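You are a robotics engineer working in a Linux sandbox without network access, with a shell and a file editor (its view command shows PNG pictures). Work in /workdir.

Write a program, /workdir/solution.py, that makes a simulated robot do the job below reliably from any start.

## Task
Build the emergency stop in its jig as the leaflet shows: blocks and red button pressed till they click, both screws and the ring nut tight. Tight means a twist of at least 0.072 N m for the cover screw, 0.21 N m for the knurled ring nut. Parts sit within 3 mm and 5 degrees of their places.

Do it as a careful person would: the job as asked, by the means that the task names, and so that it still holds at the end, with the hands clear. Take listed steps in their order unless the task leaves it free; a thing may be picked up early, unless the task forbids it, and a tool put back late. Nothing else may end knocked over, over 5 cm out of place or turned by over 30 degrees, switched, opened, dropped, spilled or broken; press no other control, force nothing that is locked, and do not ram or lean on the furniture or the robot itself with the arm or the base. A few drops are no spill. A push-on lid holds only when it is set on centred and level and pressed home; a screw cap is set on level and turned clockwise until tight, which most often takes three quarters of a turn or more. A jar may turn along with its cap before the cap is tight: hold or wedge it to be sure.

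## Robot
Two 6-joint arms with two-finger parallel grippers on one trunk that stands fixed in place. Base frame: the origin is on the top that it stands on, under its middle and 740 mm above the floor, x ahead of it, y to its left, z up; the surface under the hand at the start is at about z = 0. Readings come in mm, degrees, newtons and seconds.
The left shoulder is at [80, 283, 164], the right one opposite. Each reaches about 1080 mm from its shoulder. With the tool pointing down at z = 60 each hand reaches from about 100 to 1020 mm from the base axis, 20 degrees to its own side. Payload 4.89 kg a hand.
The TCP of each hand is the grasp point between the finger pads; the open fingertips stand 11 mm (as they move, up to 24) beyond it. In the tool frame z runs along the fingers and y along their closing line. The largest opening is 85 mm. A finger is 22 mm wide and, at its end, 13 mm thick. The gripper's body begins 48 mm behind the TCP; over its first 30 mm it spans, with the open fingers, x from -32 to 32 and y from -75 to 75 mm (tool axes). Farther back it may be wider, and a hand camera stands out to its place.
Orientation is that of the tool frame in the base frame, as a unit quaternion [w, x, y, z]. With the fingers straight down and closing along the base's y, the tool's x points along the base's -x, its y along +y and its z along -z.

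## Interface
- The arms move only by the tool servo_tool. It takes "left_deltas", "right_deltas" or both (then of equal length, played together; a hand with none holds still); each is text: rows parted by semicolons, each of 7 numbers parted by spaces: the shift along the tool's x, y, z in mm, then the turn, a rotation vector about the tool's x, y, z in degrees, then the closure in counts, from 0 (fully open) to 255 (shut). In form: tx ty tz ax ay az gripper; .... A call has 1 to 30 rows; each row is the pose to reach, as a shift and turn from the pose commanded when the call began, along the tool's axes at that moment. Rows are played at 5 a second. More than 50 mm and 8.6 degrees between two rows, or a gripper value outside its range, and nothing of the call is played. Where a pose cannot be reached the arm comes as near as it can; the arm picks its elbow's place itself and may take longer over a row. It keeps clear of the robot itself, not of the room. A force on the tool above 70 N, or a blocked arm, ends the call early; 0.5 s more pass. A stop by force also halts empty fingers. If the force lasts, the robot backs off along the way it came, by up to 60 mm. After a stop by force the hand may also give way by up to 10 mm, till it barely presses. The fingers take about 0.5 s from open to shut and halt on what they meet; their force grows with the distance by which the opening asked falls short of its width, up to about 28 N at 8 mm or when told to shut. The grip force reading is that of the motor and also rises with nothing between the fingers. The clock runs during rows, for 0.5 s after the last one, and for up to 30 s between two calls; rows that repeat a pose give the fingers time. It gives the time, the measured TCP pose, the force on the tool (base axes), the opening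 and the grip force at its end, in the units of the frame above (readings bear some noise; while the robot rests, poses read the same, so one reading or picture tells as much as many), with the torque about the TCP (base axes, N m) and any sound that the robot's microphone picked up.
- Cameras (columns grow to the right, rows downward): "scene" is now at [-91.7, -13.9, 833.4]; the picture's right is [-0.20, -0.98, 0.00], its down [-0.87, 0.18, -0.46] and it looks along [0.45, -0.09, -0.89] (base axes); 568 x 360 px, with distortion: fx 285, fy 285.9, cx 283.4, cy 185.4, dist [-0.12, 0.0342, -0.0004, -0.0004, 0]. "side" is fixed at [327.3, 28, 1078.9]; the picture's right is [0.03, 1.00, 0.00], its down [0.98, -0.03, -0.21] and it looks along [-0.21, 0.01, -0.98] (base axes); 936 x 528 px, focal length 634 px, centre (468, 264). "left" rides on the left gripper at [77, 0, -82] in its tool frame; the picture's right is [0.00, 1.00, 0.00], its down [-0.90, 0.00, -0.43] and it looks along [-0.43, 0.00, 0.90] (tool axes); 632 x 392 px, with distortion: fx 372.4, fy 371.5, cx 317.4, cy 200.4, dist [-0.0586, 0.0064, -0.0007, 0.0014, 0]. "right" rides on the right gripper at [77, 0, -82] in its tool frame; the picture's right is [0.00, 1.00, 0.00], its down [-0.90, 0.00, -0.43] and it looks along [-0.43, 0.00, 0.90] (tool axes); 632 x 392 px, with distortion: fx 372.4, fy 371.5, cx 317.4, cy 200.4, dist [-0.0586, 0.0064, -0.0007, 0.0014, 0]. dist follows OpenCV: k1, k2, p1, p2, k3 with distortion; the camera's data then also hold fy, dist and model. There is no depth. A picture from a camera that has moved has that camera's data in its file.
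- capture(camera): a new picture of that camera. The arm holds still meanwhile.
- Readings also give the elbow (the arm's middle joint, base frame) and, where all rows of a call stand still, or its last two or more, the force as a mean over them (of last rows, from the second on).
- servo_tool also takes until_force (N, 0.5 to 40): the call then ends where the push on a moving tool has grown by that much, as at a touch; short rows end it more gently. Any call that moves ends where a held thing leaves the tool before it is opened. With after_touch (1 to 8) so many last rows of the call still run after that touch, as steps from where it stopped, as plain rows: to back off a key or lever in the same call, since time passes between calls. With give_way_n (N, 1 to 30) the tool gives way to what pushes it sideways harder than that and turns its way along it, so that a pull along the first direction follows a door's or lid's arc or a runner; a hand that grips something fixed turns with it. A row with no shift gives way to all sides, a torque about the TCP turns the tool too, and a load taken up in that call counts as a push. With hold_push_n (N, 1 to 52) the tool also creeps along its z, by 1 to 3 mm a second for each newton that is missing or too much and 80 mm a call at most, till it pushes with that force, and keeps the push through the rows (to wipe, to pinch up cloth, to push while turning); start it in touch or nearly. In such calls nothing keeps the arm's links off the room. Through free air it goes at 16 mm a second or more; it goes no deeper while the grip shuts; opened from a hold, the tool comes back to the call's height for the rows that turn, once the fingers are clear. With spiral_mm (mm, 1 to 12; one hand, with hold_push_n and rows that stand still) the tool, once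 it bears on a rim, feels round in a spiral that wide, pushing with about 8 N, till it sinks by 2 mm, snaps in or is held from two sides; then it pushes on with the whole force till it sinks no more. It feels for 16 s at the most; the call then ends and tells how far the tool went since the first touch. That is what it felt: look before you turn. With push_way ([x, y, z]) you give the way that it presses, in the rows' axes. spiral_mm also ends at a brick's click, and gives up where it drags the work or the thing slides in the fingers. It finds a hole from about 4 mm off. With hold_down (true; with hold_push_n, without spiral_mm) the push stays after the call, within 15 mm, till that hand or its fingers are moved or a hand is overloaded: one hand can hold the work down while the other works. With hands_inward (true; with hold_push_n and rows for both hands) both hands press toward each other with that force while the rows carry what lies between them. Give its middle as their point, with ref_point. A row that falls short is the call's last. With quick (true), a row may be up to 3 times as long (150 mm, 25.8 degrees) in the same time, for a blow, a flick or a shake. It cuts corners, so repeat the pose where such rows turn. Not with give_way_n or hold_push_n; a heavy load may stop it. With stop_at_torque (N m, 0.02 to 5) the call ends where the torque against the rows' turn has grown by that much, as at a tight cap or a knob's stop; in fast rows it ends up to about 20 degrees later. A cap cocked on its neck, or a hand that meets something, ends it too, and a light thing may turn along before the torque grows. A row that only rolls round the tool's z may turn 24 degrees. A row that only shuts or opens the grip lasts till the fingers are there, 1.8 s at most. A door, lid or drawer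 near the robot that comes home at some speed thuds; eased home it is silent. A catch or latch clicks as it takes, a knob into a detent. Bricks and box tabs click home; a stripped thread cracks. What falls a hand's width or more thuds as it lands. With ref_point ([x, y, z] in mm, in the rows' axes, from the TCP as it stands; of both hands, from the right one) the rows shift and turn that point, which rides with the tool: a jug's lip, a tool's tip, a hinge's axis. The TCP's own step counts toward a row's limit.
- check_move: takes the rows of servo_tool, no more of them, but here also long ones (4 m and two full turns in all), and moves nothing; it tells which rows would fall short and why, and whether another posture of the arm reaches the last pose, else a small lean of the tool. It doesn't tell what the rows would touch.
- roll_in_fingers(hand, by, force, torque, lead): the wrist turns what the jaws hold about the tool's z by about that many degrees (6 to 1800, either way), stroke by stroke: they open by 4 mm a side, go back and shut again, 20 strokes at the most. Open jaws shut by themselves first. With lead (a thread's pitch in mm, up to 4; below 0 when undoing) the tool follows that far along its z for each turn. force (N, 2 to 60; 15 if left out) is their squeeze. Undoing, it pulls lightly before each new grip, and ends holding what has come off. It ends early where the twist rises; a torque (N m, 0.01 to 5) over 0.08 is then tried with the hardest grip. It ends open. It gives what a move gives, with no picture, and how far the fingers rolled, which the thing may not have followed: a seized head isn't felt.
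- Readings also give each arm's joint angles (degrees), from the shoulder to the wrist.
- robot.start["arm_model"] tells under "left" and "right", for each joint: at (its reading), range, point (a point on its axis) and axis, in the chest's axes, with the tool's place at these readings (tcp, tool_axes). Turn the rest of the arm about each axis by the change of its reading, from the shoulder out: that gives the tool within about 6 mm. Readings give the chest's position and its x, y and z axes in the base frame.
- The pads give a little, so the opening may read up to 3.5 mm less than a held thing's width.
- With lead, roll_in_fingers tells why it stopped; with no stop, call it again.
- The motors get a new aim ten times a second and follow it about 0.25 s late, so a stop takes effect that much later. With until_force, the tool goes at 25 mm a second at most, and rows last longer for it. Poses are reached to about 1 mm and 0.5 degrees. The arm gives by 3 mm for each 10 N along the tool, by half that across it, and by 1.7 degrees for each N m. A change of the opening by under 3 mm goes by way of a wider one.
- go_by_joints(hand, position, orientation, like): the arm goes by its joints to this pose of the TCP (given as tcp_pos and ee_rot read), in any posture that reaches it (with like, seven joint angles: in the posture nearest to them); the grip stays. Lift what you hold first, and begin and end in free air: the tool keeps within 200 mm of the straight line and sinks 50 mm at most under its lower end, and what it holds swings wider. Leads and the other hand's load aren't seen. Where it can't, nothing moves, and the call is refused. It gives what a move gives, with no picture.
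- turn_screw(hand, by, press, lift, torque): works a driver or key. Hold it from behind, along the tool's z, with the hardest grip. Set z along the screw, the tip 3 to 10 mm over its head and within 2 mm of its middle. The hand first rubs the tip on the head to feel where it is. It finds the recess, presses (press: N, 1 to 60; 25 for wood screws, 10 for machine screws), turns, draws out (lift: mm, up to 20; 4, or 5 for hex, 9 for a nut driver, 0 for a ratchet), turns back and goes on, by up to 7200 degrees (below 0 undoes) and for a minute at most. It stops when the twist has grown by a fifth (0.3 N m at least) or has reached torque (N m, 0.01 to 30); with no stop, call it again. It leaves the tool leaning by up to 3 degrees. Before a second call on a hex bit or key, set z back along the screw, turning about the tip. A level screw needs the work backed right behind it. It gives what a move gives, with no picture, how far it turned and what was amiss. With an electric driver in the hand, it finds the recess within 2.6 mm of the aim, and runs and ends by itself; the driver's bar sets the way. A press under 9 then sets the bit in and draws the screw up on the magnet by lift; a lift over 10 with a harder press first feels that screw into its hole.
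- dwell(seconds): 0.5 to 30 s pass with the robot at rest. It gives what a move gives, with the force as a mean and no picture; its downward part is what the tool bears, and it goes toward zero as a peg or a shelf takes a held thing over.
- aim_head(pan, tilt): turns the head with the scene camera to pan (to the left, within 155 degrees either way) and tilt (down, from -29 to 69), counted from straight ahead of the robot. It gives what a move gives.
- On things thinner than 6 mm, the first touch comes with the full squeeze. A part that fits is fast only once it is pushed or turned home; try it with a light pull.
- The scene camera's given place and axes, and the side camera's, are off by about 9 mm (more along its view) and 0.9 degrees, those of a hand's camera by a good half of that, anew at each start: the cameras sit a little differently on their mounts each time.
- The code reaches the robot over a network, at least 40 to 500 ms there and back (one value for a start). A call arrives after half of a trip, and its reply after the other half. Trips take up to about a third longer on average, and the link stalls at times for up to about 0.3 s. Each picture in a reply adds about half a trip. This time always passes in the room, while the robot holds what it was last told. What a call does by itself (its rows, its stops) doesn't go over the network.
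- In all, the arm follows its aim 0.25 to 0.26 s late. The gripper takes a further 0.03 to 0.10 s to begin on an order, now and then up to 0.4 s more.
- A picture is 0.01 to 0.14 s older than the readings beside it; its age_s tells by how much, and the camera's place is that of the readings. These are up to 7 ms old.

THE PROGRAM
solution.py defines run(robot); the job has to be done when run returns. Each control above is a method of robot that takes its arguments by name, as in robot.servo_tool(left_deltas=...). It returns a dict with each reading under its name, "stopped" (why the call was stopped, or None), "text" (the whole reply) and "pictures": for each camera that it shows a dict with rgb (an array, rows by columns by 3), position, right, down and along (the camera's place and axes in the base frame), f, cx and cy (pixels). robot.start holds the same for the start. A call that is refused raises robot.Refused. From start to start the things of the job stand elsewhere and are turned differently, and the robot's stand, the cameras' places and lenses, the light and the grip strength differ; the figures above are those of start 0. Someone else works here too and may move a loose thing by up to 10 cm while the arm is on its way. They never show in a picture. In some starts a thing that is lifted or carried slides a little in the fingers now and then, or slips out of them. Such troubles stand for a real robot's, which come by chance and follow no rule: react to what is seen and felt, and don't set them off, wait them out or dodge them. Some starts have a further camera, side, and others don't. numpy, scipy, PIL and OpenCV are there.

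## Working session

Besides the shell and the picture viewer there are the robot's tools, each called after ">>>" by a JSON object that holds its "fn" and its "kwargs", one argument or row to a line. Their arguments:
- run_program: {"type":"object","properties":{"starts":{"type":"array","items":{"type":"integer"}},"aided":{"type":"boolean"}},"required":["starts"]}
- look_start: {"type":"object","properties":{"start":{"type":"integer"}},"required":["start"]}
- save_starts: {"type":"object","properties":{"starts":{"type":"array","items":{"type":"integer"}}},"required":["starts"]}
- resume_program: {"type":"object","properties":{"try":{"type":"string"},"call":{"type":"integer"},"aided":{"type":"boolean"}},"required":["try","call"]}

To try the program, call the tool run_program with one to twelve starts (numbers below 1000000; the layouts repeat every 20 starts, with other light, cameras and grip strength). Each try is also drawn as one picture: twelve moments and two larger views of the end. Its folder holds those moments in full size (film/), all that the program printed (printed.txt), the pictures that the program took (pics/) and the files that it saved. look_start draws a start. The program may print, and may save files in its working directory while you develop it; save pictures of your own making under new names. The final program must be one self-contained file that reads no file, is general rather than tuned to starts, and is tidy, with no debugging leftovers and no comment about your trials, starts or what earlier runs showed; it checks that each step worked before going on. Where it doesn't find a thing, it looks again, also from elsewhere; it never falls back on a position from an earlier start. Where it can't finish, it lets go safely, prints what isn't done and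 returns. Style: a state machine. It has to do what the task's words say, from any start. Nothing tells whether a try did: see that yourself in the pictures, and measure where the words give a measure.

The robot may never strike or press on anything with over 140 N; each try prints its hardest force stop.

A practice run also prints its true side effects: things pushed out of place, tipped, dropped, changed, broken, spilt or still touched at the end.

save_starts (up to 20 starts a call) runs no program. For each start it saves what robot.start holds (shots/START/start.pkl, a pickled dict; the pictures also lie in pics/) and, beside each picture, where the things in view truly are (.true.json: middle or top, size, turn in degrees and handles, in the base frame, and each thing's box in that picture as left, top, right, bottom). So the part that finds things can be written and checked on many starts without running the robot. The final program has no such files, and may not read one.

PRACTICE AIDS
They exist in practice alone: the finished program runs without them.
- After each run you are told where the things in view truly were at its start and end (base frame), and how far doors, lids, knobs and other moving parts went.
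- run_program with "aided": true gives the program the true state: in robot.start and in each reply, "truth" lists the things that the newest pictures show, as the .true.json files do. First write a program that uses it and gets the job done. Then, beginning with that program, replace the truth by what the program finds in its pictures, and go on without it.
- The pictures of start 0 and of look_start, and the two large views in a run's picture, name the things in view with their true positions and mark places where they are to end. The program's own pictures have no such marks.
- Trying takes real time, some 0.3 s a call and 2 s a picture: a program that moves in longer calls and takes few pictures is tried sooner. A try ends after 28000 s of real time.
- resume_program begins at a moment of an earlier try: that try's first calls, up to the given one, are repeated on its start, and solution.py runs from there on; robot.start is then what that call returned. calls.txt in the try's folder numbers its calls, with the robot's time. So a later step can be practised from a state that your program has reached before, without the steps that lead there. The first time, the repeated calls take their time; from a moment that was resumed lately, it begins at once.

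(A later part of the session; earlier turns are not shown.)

```bash
cd /workdir && cat src/j_job.py src/i_driver.py
```

```text
# --------------------------------------------------------------------- job

class Step(Enum):
    SURVEY = "finding the jig"
    CALIBRATE = "calibrating the hand cameras"
    INVENTORY = "finding the parts"
    FIRST_CONTACT = "the first contact block"
    SECOND_CONTACT = "the second contact block"
    TERMINAL = "the terminal block"
    COVER = "the cover"
    FIRST_SCREW = "setting in the first screw"
    RUN_FIRST_SCREW = "running the first screw down"
    SECOND_SCREW = "setting in the second screw"
    RUN_SECOND_SCREW = "running the second screw down"
    TIGHTEN_FIRST_SCREW = "tightening the first screw"
    TIGHTEN_SECOND_SCREW = "tightening the second screw"
    RETURN_DRIVER = "putting the screwdriver back"
    RING = "the legend ring"
    NUT = "setting on the ring nut"
    TIGHTEN_NUT = "tightening the ring nut"
    BUTTON = "the red button"
    INSPECT = "the last look at the switch"
    DONE = "done"


PARTS = {   # name: (shape, seat)
    "first contact block": (CONTACT, Seat(upright(9, 0, 10, 90), rim=6, hover=52, push=12, clicks=True)),
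    "second contact block": (CONTACT, Seat(upright(-9, 0, 10, 90), rim=6, hover=52, push=12, clicks=True)),
    "terminal block": (TERMINAL, Seat(upright(31, 0, 10, 90), rim=6, hover=52, push=12, clicks=True)),
    "cover": (COVER, Seat(upright(z=30), rim=4, hover=40, push=10)),
    "first screw": (SCREW, Seat(upright(49, 0, 24), rim=40, hover=54, push=3, thread=10)),
    "second screw": (SCREW, Seat(upright(-49, 0, 24), rim=40, hover=54, push=3, thread=10)),
    "legend ring": (RING, Seat(upright(z=64), rim=16, hover=32, push=4)),
    "ring nut": (NUT, Seat(upright(z=68), rim=12, hover=28, push=5, thread=4.5)),
    "red button": (BUTTON, Seat(upright(z=67.5), rim=12.5, hover=28, push=16, clicks=True)),
}
ATTEMPTS = 4
FINGER_TWIST, NUT_TWIST = 0.07, 0.32
RUN_DOWN = 2070.0       # so far the fingers turn a screw; then its head is too low for them


class Job:
    """The state machine: a step that fails is tried again after the hands have been made safe."""

    def __init__(self, robot):
        self.jig, self.case = Thing("jig", JIG), Thing("case", CASE)
        self.tray, self.driver = Thing("tray", TRAY), Thing("screwdriver", DRIVER)
        self.parts = {name: Thing(name, shape) for name, (shape, _) in PARTS.items()}
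        self.rig = Rig(robot, [self.jig, self.case, self.tray, self.driver, *self.parts.values()])
        self.scout = Scout(self.rig)
        self.hands = Hands(self.rig, self.scout, self.case)
        self.screwdriver, self.views = None, []
        self.step = Step.SURVEY
        self.actions = {
            Step.SURVEY: (self.survey,),
            Step.CALIBRATE: (self.calibrate,),
            Step.INVENTORY: (self.inventory,),
            Step.FIRST_CONTACT: (self.fit, "first contact block"),
            Step.SECOND_CONTACT: (self.fit, "second contact block"),
            Step.TERMINAL: (self.fit, "terminal block"),
            Step.COVER: (self.fit, "cover"),
            Step.FIRST_SCREW: (self.fit, "first screw"),
            Step.RUN_FIRST_SCREW: (self.run_down, "first screw"),
            Step.SECOND_SCREW: (self.fit, "second screw"),
            Step.RUN_SECOND_SCREW: (self.run_down, "second screw"),
            Step.TIGHTEN_FIRST_SCREW: (self.tighten_screw, "first screw"),
            Step.TIGHTEN_SECOND_SCREW: (self.tighten_screw, "second screw"),
            Step.RETURN_DRIVER: (self.return_driver,),
            Step.RING: (self.fit, "legend ring"),
            Step.NUT: (self.fit, "ring nut"),
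            Step.TIGHTEN_NUT: (self.tighten_nut,),
            Step.BUTTON: (self.fit, "red button"),
            Step.INSPECT: (self.inspect,),
        }

    def act(self):
        """Does the work of the present step."""
        action, *arguments = self.actions[self.step]
        action(*arguments)

    def run(self):
        steps, failures = list(Step), Counter()
        while self.step is not Step.DONE and failures[self.step] < ATTEMPTS:
            try:
                self.act()
            except Failed as failure:
                print(f"Trouble with {self.step.value}: {failure}")
                failures[self.step] += 1
                self.make_safe()
                if isinstance(failure, Missing):
                    failure.part.lose(failure.part.middle)
                    self.step = next(s for s, a in self.actions.items() if a == (self.fit, failure.part.name))
            else:
                self.step = steps[steps.index(self.step) + 1]
        self.withdraw()
        if self.step is Step.DONE:
            print("The emergency stop is built.")
        else:
            print("Not done: " + ", ".join(step.value for step in steps[steps.index(self.step):-1]) + ".")

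    def make_safe(self):
        """Empties the hands: what they hold goes back to where it was taken."""
        for arm in self.rig.arms.values():
            try:
                if arm.load and arm.load.thing is self.driver:
                    self.screwdriver.put_back()
                elif arm.load:
                    self.hands.put_away(arm)
            except Failed as failure:
                print(f"Trouble with emptying the {arm.hand} hand: {failure}")

    def withdraw(self):
        """Lets go of everything and takes the hands up, clear of the work."""
        for arm in self.rig.arms.values():
            try:
                if arm.load:
                    arm.touch(arm.aim.at_height(0))
                    self.hands.let_go(arm)
                arm.opening = max(arm.opening, 30.0)
                if arm.aim.p[2] < 250:
                    arm.go(arm.aim.at_height(250))
            except Failed as failure:
                print(f"Trouble with withdrawing the {arm.hand} hand: {failure}")

    # The steps.

    def survey(self):
        for arm in self.rig.arms.values():
            arm.line(arm.aim.at_height(430), 40)
        self.views = []
        for view in self.scout.overviews():
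            self.views.append(view)
            if len(self.views) >= 4 and self.scout.spot(self.views, self.jig) and self.place_leaflet(15.0):
                self.rig.floor, self.jig.doubt = 70.0, 15.0
                return
        raise Failed("the jig or the leaflet is nowhere to be seen")

    def place_leaflet(self, doubt):
        pose = find_leaflet(self.views, self.jig)
        if pose is not None:
            back = pose.turned(180 * UP, pose.apply(LEAFLET.solids[0].z1 * UP))
            self.rig.things[:] = [t for t in self.rig.things if t.shape is not LEAFLET]
            self.rig.things += [Thing("leaflet", LEAFLET, side, doubt=doubt) for side in (pose, back)]
        return pose is not None

    def calibrate(self):
        (self.jig.pose, ways), (_, others) = [self.scout.calibrate(arm, self.jig) for arm in self.rig.arms.values()]
        (one, _), (other, _) = max(zip(ways, others), key=lambda pair: pair[0][1] + pair[1][1])
        self.case.pose = one.turned(wrap(other.yaw - one.yaw) / 2 * UP).shifted((other.p - one.p) / 2)
        self.jig.doubt = 0.0

    def inventory(self):
        self.place_leaflet(5.0)
        things = [t for t in (self.tray, self.driver, *self.parts.values()) if t.shape is not SCREW]
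        for thing in things:
            if thing.pose is None:
                self.scout.spot(self.views, thing)
        for thing in things:
            if thing.pose is None:
                self.scout.locate(thing)
        screws = [t for t in self.parts.values() if t.shape is SCREW]
        for view in self.scout.closeups(self.tray.middle):
            if all([screw.pose is not None or self.scout.spot([view], screw, self.tray.middle) for screw in screws]):
                break
        self.rig.floor, self.views = 0.0, []

    def fit(self, name):
        """Takes a part, sets it into its place and lets go."""
        part, seat = self.parts[name], PARTS[name][1]
        if part.fitted:
            return self.check_seated(name)
        if part.pose is None:
            self.scout.locate(part)
        yaws = range(0, 360, int(part.shape.period) or 30)
        seats = [(self.case.pose @ seat.pose @ upright(yaw=yaw), 0.0) for yaw in yaws]
        if not part.shape.period and not seat.thread:       # lettering keeps its direction if it can
            seats = [(q, 60.0) for q, _ in seats] + [(Pose(seats[0][0].p, turn(part.pose.yaw * UP)), 0.0)]
        arm = self.hands.fetch(part, ending_at([(q.raised(seat.thread + 1), c) for q, c in seats], seat.thread > 0))
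        yaw = (self.case.pose.inv() @ arm.load.end @ arm.load.pose).yaw - seat.pose.yaw
        self.hands.insert(arm, seat, seat.pose @ upright(yaw=yaw - wrap(yaw, 180) if part.shape.period else yaw))
        try:
            self.hands.let_go(arm)
        finally:
            part.pose, part.doubt, part.fitted = self.case.pose @ seat.pose, 0.0, True
        if not seat.thread:
            self.check_seated(name, arm)

    def check_seated(self, name, arm=None):
        """Looks whether a part stands at the height of its seat."""
        part = self.parts[name]
        covers = [self.case] + [t for t in self.parts.values() if t.fitted and t is not part]
        for view in itertools.chain([arm.look()] if arm else [], self.scout.closeups(part.middle, (170, 220))):
            height, agreement = fit_height(view, part.shape, part.pose, covers)
            if agreement > 0.45 and abs(height) < 2:
                return
        raise Failed(f"the {name} is not seen in its seat")

    def run_down(self, name):
        screw = self.parts[name]
        self.hands.screw_down(screw, screw.pose.apply(66 * UP), 9, 0.8, RUN_DOWN, FINGER_TWIST)

    def tighten_screw(self, name):
        heads = {n: seat.pose.apply(44 * UP) for n, (shape, seat) in PARTS.items() if shape is SCREW}
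        if self.screwdriver is None:
            self.screwdriver = Screwdriver(self.hands, self.driver, self.case.pose.apply(list(heads.values())))
        self.screwdriver.tighten(heads[name])

    def return_driver(self):
        self.screwdriver.put_back()

    def tighten_nut(self):
        nut = self.parts["ring nut"]
        if not self.hands.screw_down(nut, nut.pose.apply(29 * UP), 32, 1.5, 6 * 360, NUT_TWIST):
            raise Failed("the ring nut does not get tight")

    def inspect(self):
        for name in ("cover", "red button"):
            self.check_seated(name)


def run(robot):
    Job(robot).run()


# ------------------------------------------------------------- screwdriver

FROM_BEHIND = Pose(vec(0, 0, 181.5), np.diag([1.0, -1.0, -1.0]))     # the driver in the hand that works it
HANDLE = 33.0
SCREW_TWIST = 0.135
STROKES = 10


class Screwdriver:
    """One hand lifts the driver from the bench, the other takes it from behind and works it."""

    def __init__(self, hands, thing, heads):
        self.hands, self.rig, self.thing, self.heads = hands, hands.rig, thing, heads
        self.length = None      # from the working hand's TCP to the tip

    @property
    def holder(self):
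        return next((arm for arm in self.rig.arms.values() if arm.load and arm.load.thing is self.thing), None)

    def hold(self):
        """Gets the driver into the hand that is to work it; gives that arm."""
        if self.holder is None:
            holds = {}
            for arm in self.rig.arms.values():
                options = [turning_poses(arm, head + FROM_BEHIND.p, tool_spheres(HANDLE)) for head in self.heads]
                cost = 0.2 * sum(o[0][1] for o in options) if all(options) else np.inf
                holds[arm] = [(Load(self.thing, FROM_BEHIND, HANDLE), cost)]
            self.length = self.hands.fetch(self.thing, None, holds).load.pose.p[2]
        return self.holder

    def put_back(self):
        """Lays the driver down where it was found."""
        home, arm = self.thing.home, self.holder
        if arm is None:
            if self.thing.pose is None:
                self.hands.scout.locate(self.thing)
            if norm(self.thing.middle - home.apply(DRIVER.middle)) < 25 and self.thing.pose.angle_to(home) < 15:
                return
            arm = self.hands.fetch(self.thing, ending_at([(home, 0)]))
        elif arm.load.pose.R[2, 2] < -0.9:
            arm = self.hands.pass_on(arm, {arm.partner: [(arm.load.before, 0)]})
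        self.hands.set_down(arm, home)

    def effort(self, arm):
        """The clockwise twist that the hand gives and the weight that it bears, as means of several readings."""
        readings = []
        for _ in range(5):
            self.rig.call("dwell", seconds=0.5)
            readings.append((arm.read("wrist_torque")[2], -arm.force[2]))
        return np.mean(readings, axis=0)

    def keep_length(self, arm):
        """A picture tells the tip's direction better than its distance: moves it along the line of sight."""
        pose, eye = arm.load.pose, arm.mount.p
        tip = eye + (pose.p - eye) * (self.length - eye[2]) / (pose.p[2] - eye[2])
        arm.load.pose = Pose(tip, turn(swing(pose.p, tip)) @ pose.R)

    def tighten(self, head):
        """Turns a screw (head: the top of its head, in the case's frame) till it is tight."""
        arm, case = self.hold(), self.hands.case

        def tool_at(point, yaw):
            """The pose with the tip at the point and the TCP right above it."""
            tip = arm.load.pose.p
            return pointing_down(point + norm(tip) * UP, yaw) @ Pose(0 * UP, turn(swing(tip, UP)))

        options = turning_poses(arm, case.pose.apply(head) + FROM_BEHIND.p, tool_spheres(HANDLE))
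        if not options:
            raise Failed("the driver cannot be brought over the screw")
        yaw = options[0][0].yaw + 180
        arm.travel(tool_at(case.pose.apply(head) + 26 * UP, yaw + 50), [options[0][0].turned(-90 * UP)])
        idle = self.effort(arm)
        for offset in scatter(STROKES, 0.4):
            point = self.hands.line_up(arm).apply(head) + offset
            self.keep_length(arm)
            arm.touch(tool_at(point + 16 * UP, yaw + 50))
            if arm.touch(arm.aim.raised(-28), 3, 1.5):
                self.length = arm.pose.p[2] - point[2] - 1
                self.keep_length(arm)
                tight = self.turn(arm, idle[0])
                self.draw_out(arm, idle[1])
                if tight:
                    return
            arm.line(arm.aim.raised(14))
            arm.line(tool_at(point + 22 * UP, yaw + 50))
        raise Failed("the driver gets no hold in the screw")

    def turn(self, arm, idle):
        """With the tip on the head: presses and turns clockwise; tells whether the twist has got there."""
        pressing = {"hold_push_n": 9, "push_way": list(-arm.aim.R[2])}
        start, left, slack = arm.aim, 140.0, True
        while left > 0:
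            steps = np.arange(1, 31) * 2.0 if slack else np.arange(1, 3) * 2.0
            options = {"stop_at_torque": 0.07} if slack else {}
            slack &= not arm.send([arm.aim.turned(-a * UP) for a in steps[steps <= left + 2]], **pressing, **options)
            left = 140 - start.angle_to(arm.aim) - 2
            twist = self.effort(arm)[0] - idle
            slack &= twist < 0.05
            if twist > SCREW_TWIST:
                return True
        return False

    def draw_out(self, arm, idle):
        """Lifts the tip out of the recess; a tip that is still twisted sticks and would take the case along."""
        low = arm.pose
        for _ in range(4):
            low = low.turned(3 * UP)
            arm.line(low, 6, rest=1)
            arm.line(low.raised(6), 2)
            if self.effort(arm)[1] < idle + 1:
                return
            arm.touch(low, 6, 1.5)
        raise Failed("the driver sticks in the screw")
```

```bash
cd /workdir && cat src/a_head.py src/e_motion.py
```

```text
"""Builds an emergency stop in its jig with a two-armed robot.

The job is a state machine (class Job) that follows the leaflet: two contact
blocks, the terminal block, the cover, two screws, the legend ring, the ring
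nut and the red button.  Lengths are in mm, angles in degrees, forces in N.
"""
import itertools
import math
from collections import Counter
from dataclasses import dataclass, replace
from enum import Enum
from functools import cached_property

import cv2
import numpy as np
from scipy.ndimage import gaussian_filter1d
from scipy.sparse.csgraph import dijkstra
from scipy.spatial.transform import Rotation


class Failed(Exception):
    """A step did not work."""


class Blocked(Failed):
    """The arm has no clear way to a pose."""


class Dropped(Failed):
    """The thing in the hand has left it."""


class Missing(Failed):
    """A part that was set into its place is not there."""

    def __init__(self, part):
        super().__init__(f"the {part.name} is not in its seat")
        self.part = part


# ---------------------------------------------------------------- geometry

UP = np.array([0.0, 0.0, 1.0])
DOWNWARD = np.diag([-1.0, 1.0, -1.0])


def vec(*values):
    return np.array(values, float)


def norm(v):
    return np.linalg.norm(v, axis=-1)


def unit(v):
    return v / np.maximum(norm(v)[..., None], 1e-9)


def wrap(angle, period=360.0):
    return (angle + period / 2) % period - period / 2


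def bearing(v):
    return math.degrees(math.atan2(v[1], v[0]))


def toward(angle):
    return vec(math.cos(math.radians(angle)), math.sin(math.radians(angle)), 0)


def turn(rotvec):
    return Rotation.from_rotvec(np.array(rotvec, float), degrees=True).as_matrix()


def rotvec_of(matrix):
    return Rotation.from_matrix(matrix).as_rotvec(degrees=True)


def swing(a, b):
    """Rotation vector of the shortest turn from direction a to direction b."""
    axis = np.cross(a, b)
    return unit(axis) * math.degrees(math.atan2(norm(axis), np.dot(a, b)))


@dataclass(eq=False)
class Pose:
    """A rigid placement: origin p and axes R (columns)."""
    p: np.ndarray
    R: np.ndarray

    def __matmul__(self, other):
        return Pose(self.p + self.R @ other.p, self.R @ other.R)

    def inv(self):
        return Pose(-self.R.T @ self.p, self.R.T)

    def apply(self, points):
        return np.asarray(points, float) @ self.R.T + self.p

    def shifted(self, shift):
        return Pose(self.p + shift, self.R)

    def raised(self, height):
        return self.shifted(height * UP)

    def at_height(self, z):
        return self.raised(z - self.p[2])

    def turned(self, rotvec, about=None):
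        """This pose after a turn round a point (its origin if left out), in base axes."""
        about, R = self.p if about is None else about, turn(rotvec)
        return Pose(about + R @ (self.p - about), R @ self.R)

    def angle_to(self, other):
        return float(norm(rotvec_of(self.R.T @ other.R)))

    @property
    def yaw(self):
        return bearing(self.R[:, 0])

    @property
    def tilt(self):
        return math.degrees(math.acos(np.clip(self.R[2, 2], -1, 1)))


def upright(x=0.0, y=0.0, z=0.0, yaw=0.0):
    return Pose(vec(x, y, z), turn([0, 0, yaw]))


def pointing_down(p, yaw=0.0, lean=0.0):
    """A tool pose; lean > 0 swings the fingertips away from the camera."""
    return Pose(np.array(p, float), turn([0, 0, yaw]) @ turn([0, -lean, 0]) @ DOWNWARD)


# ------------------------------------------------------------------ motion

FREE_GAP = 14.0     # kept from things on the way between two places
PARKED_GAP = 40.0   # kept between the arms on top of what the robot itself asks for


@dataclass(eq=False)
class Load:
    """A thing in the fingers, its pose in the tool frame and its width."""
    thing: Thing
    pose: Pose
    width: float
    end: Pose = None        # the tool's pose where the thing is to go
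    before: object = None   # the load as the other hand had it, if it was passed on


def tool_spheres(opening, load=None):
    spheres = gripper_spheres(opening)
    if load is None:
        return spheres
    centres, radii = load.thing.shape.spheres
    return join([spheres, (load.pose.apply(centres), radii)])


def arms_gap(a, b, between_hands=25.0):
    """By how much two arms (sphere groups) are farther apart than the robot asks for."""
    links_a, links_b = join(a[:3]), join(b[:3])
    return np.min([gap(links_a, links_b) - 48, gap(links_a, b[3]) - 25,
                   gap(a[3], links_b) - 25, gap(a[3], b[3]) - between_hands], axis=0)


class Arm:
    """One arm: its readings, the pose it was last sent to (aim), and its moves."""

    def __init__(self, rig, hand):
        self.rig, self.hand = rig, hand
        start = rig.readings
        self.base = np.add(start["arm_model"][hand]["point"][0], start["chest position"])
        self.aim, self.aim_doubt = self.pose, 1.0
        self.mount = self.pose.inv() @ camera_pose(start["pictures"][hand])
        self.opening, self.load = 85.0, None

    def read(self, name):
        return np.array(self.rig.readings[f"{self.hand}_{name}"], float)

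    @property
    def pose(self):
        return Pose(self.read("tcp_pos"), Rotation.from_quat(np.roll(self.read("ee_rot"), -1)).as_matrix())

    @property
    def force(self):
        return self.read("contact_force")

    @property
    def width(self):
        return float(self.read("width"))

    @property
    def partner(self):
        return self.rig.arms[OTHER[self.hand]]

    # What the arm takes up, and how much room it has.

    def skeleton(self, poses):
        return Skeleton(self.hand, self.base, np.array([q.p for q in poses]), np.array([q.R for q in poses]))

    def tool(self):
        return tool_spheres(max(self.width, self.opening), self.load)

    def body(self, poses=None, tool=None):
        return self.skeleton(poses or [self.pose]).spheres(tool or self.tool())

    def own_room(self, poses, tool):
        """By how much each gap to the arm itself, the mast and the walls exceeds its least (poses x kinds)."""
        bones = self.skeleton(poses)
        upper, fore, wrist, hand = bones.spheres(tool)
        centres, radii = whole = join([upper, fore, wrist, hand])
        walls = np.minimum(centres - ROOM[0], ROOM[1] - centres).min(-1) - radii
        post = column(self.partner.base)
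        return np.c_[np.where(bones.reachable, 500, -500), gap(wrist, upper) - 45, gap(hand, upper) - 22,
                     gap(hand, fore) - 10, gap(whole, MAST) - 12, gap(hand, post) - 25,
                     gap(join([fore, wrist]), post) - 48, walls[:, len(upper[1]):].min(1)]

    def bench_room(self, poses, tool, without=()):
        """The least gap to the bench and the things on it, for each pose."""
        centres, radii = spheres = join(self.body(poses, tool)[1:])
        lowest = (centres[..., 2] - radii).min(1)
        gaps = [lowest - self.rig.floor]
        for thing in self.rig.standing():
            if thing not in without and thing.top + 60 > lowest.min():
                gaps.append(thing.gap(spheres) - thing.doubt)
        return np.min(gaps, axis=0)

    def room(self, poses, tool):
        return np.c_[self.own_room(poses, tool), self.bench_room(poses, tool) - FREE_GAP,
                     arms_gap(self.body(poses, tool), self.partner.body())]

    def stations(self, heights, roll):
        """Upright poses round the arm's base, with its last joint at this angle."""
        spots = [pointing_down(self.base * (1 - UP) + radius * toward(angle) + z * UP)
                 for z in heights for radius in (290, 390, 490, 590) for angle in range(-140, 141, 20)]
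        return [pointing_down(q.p, heading + roll) for q, heading in zip(spots, self.skeleton(spots).heading)]

    def lookouts(self, target, distance, aside=0.0):
        """Roomy poses from which the camera sees the target that far ahead (and aside), nearest first."""
        poses = [pointing_down(0 * UP, yaw, lean) for lean in (0, -15, 15) for yaw in range(0, 360, 30)]
        poses = [q.shifted(target - (q @ self.mount).apply([aside, -0.06 * distance, distance])) for q in poses]
        tool = self.tool()
        room = np.c_[self.own_room(poses, tool), self.bench_room(poses, tool) - FREE_GAP].min(1)
        costs = [self.aim.angle_to(q) + 10 * (180 - q.tilt) + 8 * max(30 - r, 0) for q, r in zip(poses, room)]
        return [poses[i] for i in np.argsort(costs) if room[i] > 5]

    def view_of(self, picture):
        links = [(c[0], r) for c, r in self.body()[:3] + self.partner.body()]
        feet = beads(self.base * (1 - UP), self.partner.base * (1 - UP), 64, 2)
        return View(picture, self, join(links + [feet, MAST, MAST_BAR.spheres()]))

    def look(self):
        return self.view_of(self.rig.call("capture", camera=self.hand)["pictures"][self.hand])

    # Paths.

    def between(self, a, b, step, angle=8.0):
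        """Poses after a up to b, turning the way that the last joint can go."""
        bones = self.skeleton([a, b])
        leans, yaws = [swing(-UP, q.R[:, 2]) for q in (a, b)], []
        for q, lean, rough in zip((a, b), leans, bones.heading + bones.roll):
            yaws.append(rough + wrap(bearing((turn(-lean) @ q.R @ DOWNWARD)[:, 0]) - rough))
        count = max(1, math.ceil(norm(b.p - a.p) / step),
                    math.ceil((norm(leans[1] - leans[0]) + abs(yaws[1] - yaws[0])) / angle))
        share = np.arange(1, count + 1)[:, None] / count
        axes = turn(leans[0] + share * (leans[1] - leans[0])) @ turn((yaws[0] + share * (yaws[1] - yaws[0])) * UP)
        return [Pose(p, R @ DOWNWARD) for p, R in zip(a.p + share * (b.p - a.p), axes)]

    def route(self, goal, tool):
        """The corners of a clear way to the goal: a lazy search over a grid of stations."""
        ends = [self.aim, goal]
        end_room = self.room(ends, tool)
        if end_room[1].min() < -FREE_GAP:
            raise Blocked(f"the {self.hand} arm has no room at its goal")
        lifts = [(end.at_height(z), np.minimum(room, 0)) for end, room in zip(ends, end_room)
                 for z in (end.p[2] + 40, 200, 270, 340, 430, 540, 650) if z > end.p[2]]
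        rolls = np.clip(self.skeleton(ends).roll, -150, 150)
        grid = [q for roll in rolls for q in self.stations((220, 340, 480, 650), roll)]
        nodes = ends + [q for q, _ in lifts] + grid
        room = self.room(nodes, tool)
        least = np.vstack([end_room] + [r for _, r in lifts] + [0 * room[-len(grid):]])
        keep = np.flatnonzero((room >= np.minimum(least, 0) - 1).all(1))
        nodes, least = [nodes[i] for i in keep], np.minimum(room[keep], 0) - 1.5
        bones = self.skeleton(nodes)
        places = np.c_[bones.p, 1.5 * bones.roll, 2 * bones.heading, 100 * bones.R[:, :, 2]]
        costs, clear = norm(places[:, None] - places) + 60, set()
        for _ in range(400):
            before = dijkstra(costs, indices=1, return_predecessors=True)[1]
            way = [0]
            while way[-1] not in (1, -9999):
                way.append(before[way[-1]])
            if way[-1] != 1:
                break
            for i, j in zip(way, way[1:]):
                if (i, j) not in clear:
                    poses = [nodes[i]] + self.between(nodes[i], nodes[j], 16, 6)
                    if (np.abs(np.diff(self.skeleton(poses).roll)).max() > 40
                            or (self.room(poses, tool) < np.minimum(least[i], least[j])).any()):
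                        costs[i, j] = costs[j, i] = 0
                        break
                    clear.add((i, j))
            else:
                return [nodes[i] for i in way]
        raise Blocked(f"the {self.hand} arm finds no clear way")

    # Moves.

    def rows(self, poses):
        closure = int(round(np.clip(3 * (85 - self.opening), 0, 255)))
        steps = [self.aim.inv() @ q for q in poses]
        return "; ".join(" ".join(f"{v:.2f}" for v in (*d.p, *rotvec_of(d.R))) + f" {closure}" for d in steps)

    def send(self, poses, **options):
        """Plays one call's worth of poses; tells whether it was stopped on the way."""
        reply = self.rig.call("servo_tool", **{f"{self.hand}_deltas": self.rows(poses)}, **options)
        goal, here = poses[-1], self.pose
        self.aim_doubt += 0.02 + (norm(goal.p - self.aim.p) / 200) ** 2
        stopped = bool(reply["stopped"]) or "out of reach" in reply["text"]
        if stopped or "hold_push_n" in options:
            self.take_aim()
        elif norm(self.force) < 2:
            trust = self.aim_doubt / (self.aim_doubt + 1)
            self.aim_doubt *= 1 - trust
            self.aim = goal.turned(trust * rotvec_of(here.R @ goal.R.T)).shifted(trust * (here.p - goal.p))
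        else:
            self.aim = goal
        self.check_load()
        return stopped

    def take_aim(self):
        """After a call that steered by itself: the aim is the pose without the arm's give."""
        here = self.pose
        give = here.R.T @ self.force * vec(0.15, 0.15, 0.3) * (norm(self.force) > 2)
        self.aim, self.aim_doubt = here.shifted(-here.R @ give), 2.0

    def check_load(self):
        if self.load and self.opening == 0 and self.width < 0.35 * self.load.width:
            thing, self.load = self.load.thing, None
            thing.lose(self.pose.p)
            raise Dropped(f"the {thing.name} has left the {self.hand} hand")

    def play(self, poses, **options):
        while poses:
            count = 1
            while count < min(30, len(poses)) and self.aim.angle_to(poses[count]) < 165:
                count += 1
            if self.send(poses[:count], **options):
                return True
            poses = poses[count:]
        return False

    def line(self, goal, step=25.0, rest=0):
        """Straight to the goal, through free air."""
        if self.play(self.between(self.aim, goal, step) + [goal] * rest):
            raise Blocked(f"the {self.hand} arm was stopped short of its goal")

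    def touch(self, goal, force=3.0, step=4.0):
        """Slowly toward the goal; tells whether something was met first."""
        return self.play(self.between(self.aim, goal, step), until_force=force)

    def settle(self, goal, within=0.8):
        """To the goal, correcting until the reading agrees with it."""
        if norm(self.aim.p - goal.p) > 1 or self.aim.angle_to(goal) > 0.5:
            self.line(goal, 10)
        for _ in range(6):
            error = self.pose.p - goal.p
            if norm(error) < within:
                break
            self.line(self.aim.shifted(-0.6 * error))

    def go(self, goal):
        """To the goal by a clear way."""
        self.follow(self.route(goal, self.tool()))

    def follow(self, corners):
        poses = [q for a, b in zip(corners, corners[1:]) for q in self.between(a, b, 32 if self.load else 45)]
        if self.play(poses + corners[-1:] * 2):
            raise Blocked(f"the {self.hand} arm was stopped on its way")

    def travel(self, goal, onward=()):
        """To the goal, once the other arm has left room there and at the onward poses."""
        self.make_room([goal, *onward])
        try:
            corners = self.route(goal, self.tool())
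        except Blocked:
            over = [end.at_height(max(end.p[2], 270)) for end in (self.aim, goal)]
            self.make_room([goal, *onward, *over, *self.between(*over, 150, 60)])
            corners = self.route(goal, self.tool())
        self.follow(corners)

    def back_off(self, distance):
        self.line(self.aim.shifted(-distance * self.aim.R[:, 2]))

    def open(self, opening):
        self.opening = opening
        self.send([self.aim] * 3)

    def parking(self, body):
        """Where this arm can stand clear of the other one's body (at several poses), best first."""
        spots = self.stations((430, 650), float(np.clip(self.skeleton([self.aim]).roll[0], -120, 120)))
        tool = self.tool()
        fits = np.c_[self.own_room(spots, tool), self.bench_room(spots, tool) - 2 * FREE_GAP].min(1) > 5
        spots = [self.aim] + [q for q, ok in zip(spots, fits) if ok]
        (centres, radii), *rest = self.body(spots, tool)
        fixed = len(column(self.base)[1])
        mine = [(centres[:, fixed:], radii[fixed:]), *rest]
        gaps = np.min([arms_gap(mine, [(c[i], r) for c, r in body]) for i in range(len(body[0][0]))], axis=0)
        costs = np.array([norm(q.p - self.aim.p) for q in spots]) - 20 * np.minimum(gaps, 2 * PARKED_GAP)
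        if gaps[0] > PARKED_GAP:
            costs[0] = -np.inf
        return [(spots[i], gaps[i]) for i in np.argsort(costs) if gaps[i] > 0]

    def make_room(self, poses):
        """Parks the other arm where it leaves room for this one at these poses."""
        other = self.partner
        for attempt in range(2):
            for spot, _ in other.parking(self.body([self.aim] + poses))[:4]:
                if spot is other.aim or succeeds(other.go, spot):
                    return
            if attempt == 0 and not any(succeeds(self.go, q) for q, _ in self.parking(other.body())[1:4]):
                break
        raise Blocked(f"the {other.hand} arm cannot get out of the way")


def succeeds(move, *arguments):
    try:
        move(*arguments)
    except Blocked:
        return False
    return True


class Rig:
    """The robot, its latest readings and what is known of the bench."""

    def __init__(self, robot, things):
        self.robot, self.readings, self.things = robot, dict(robot.start), things
        self.floor = 300.0      # the hands stay above this until the bench has been seen
        self.clicks = 0
        self.arms = {hand: Arm(self, hand) for hand in SIDE}

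    def call(self, control, **arguments):
        try:
            reply = getattr(self.robot, control)(**arguments)
        except self.robot.Refused as refusal:
            raise Blocked(f"{control} was refused: {refusal}") from refusal
        self.readings.update(reply)
        self.clicks += any(sound in str(reply.get("heard")) for sound in ("snap", "click"))
        return reply

    def standing(self):
        """The things whose place is known and that are in no hand."""
        held = [arm.load.thing for arm in self.arms.values() if arm.load]
        return [t for t in self.things if t.pose is not None and t not in held]
```

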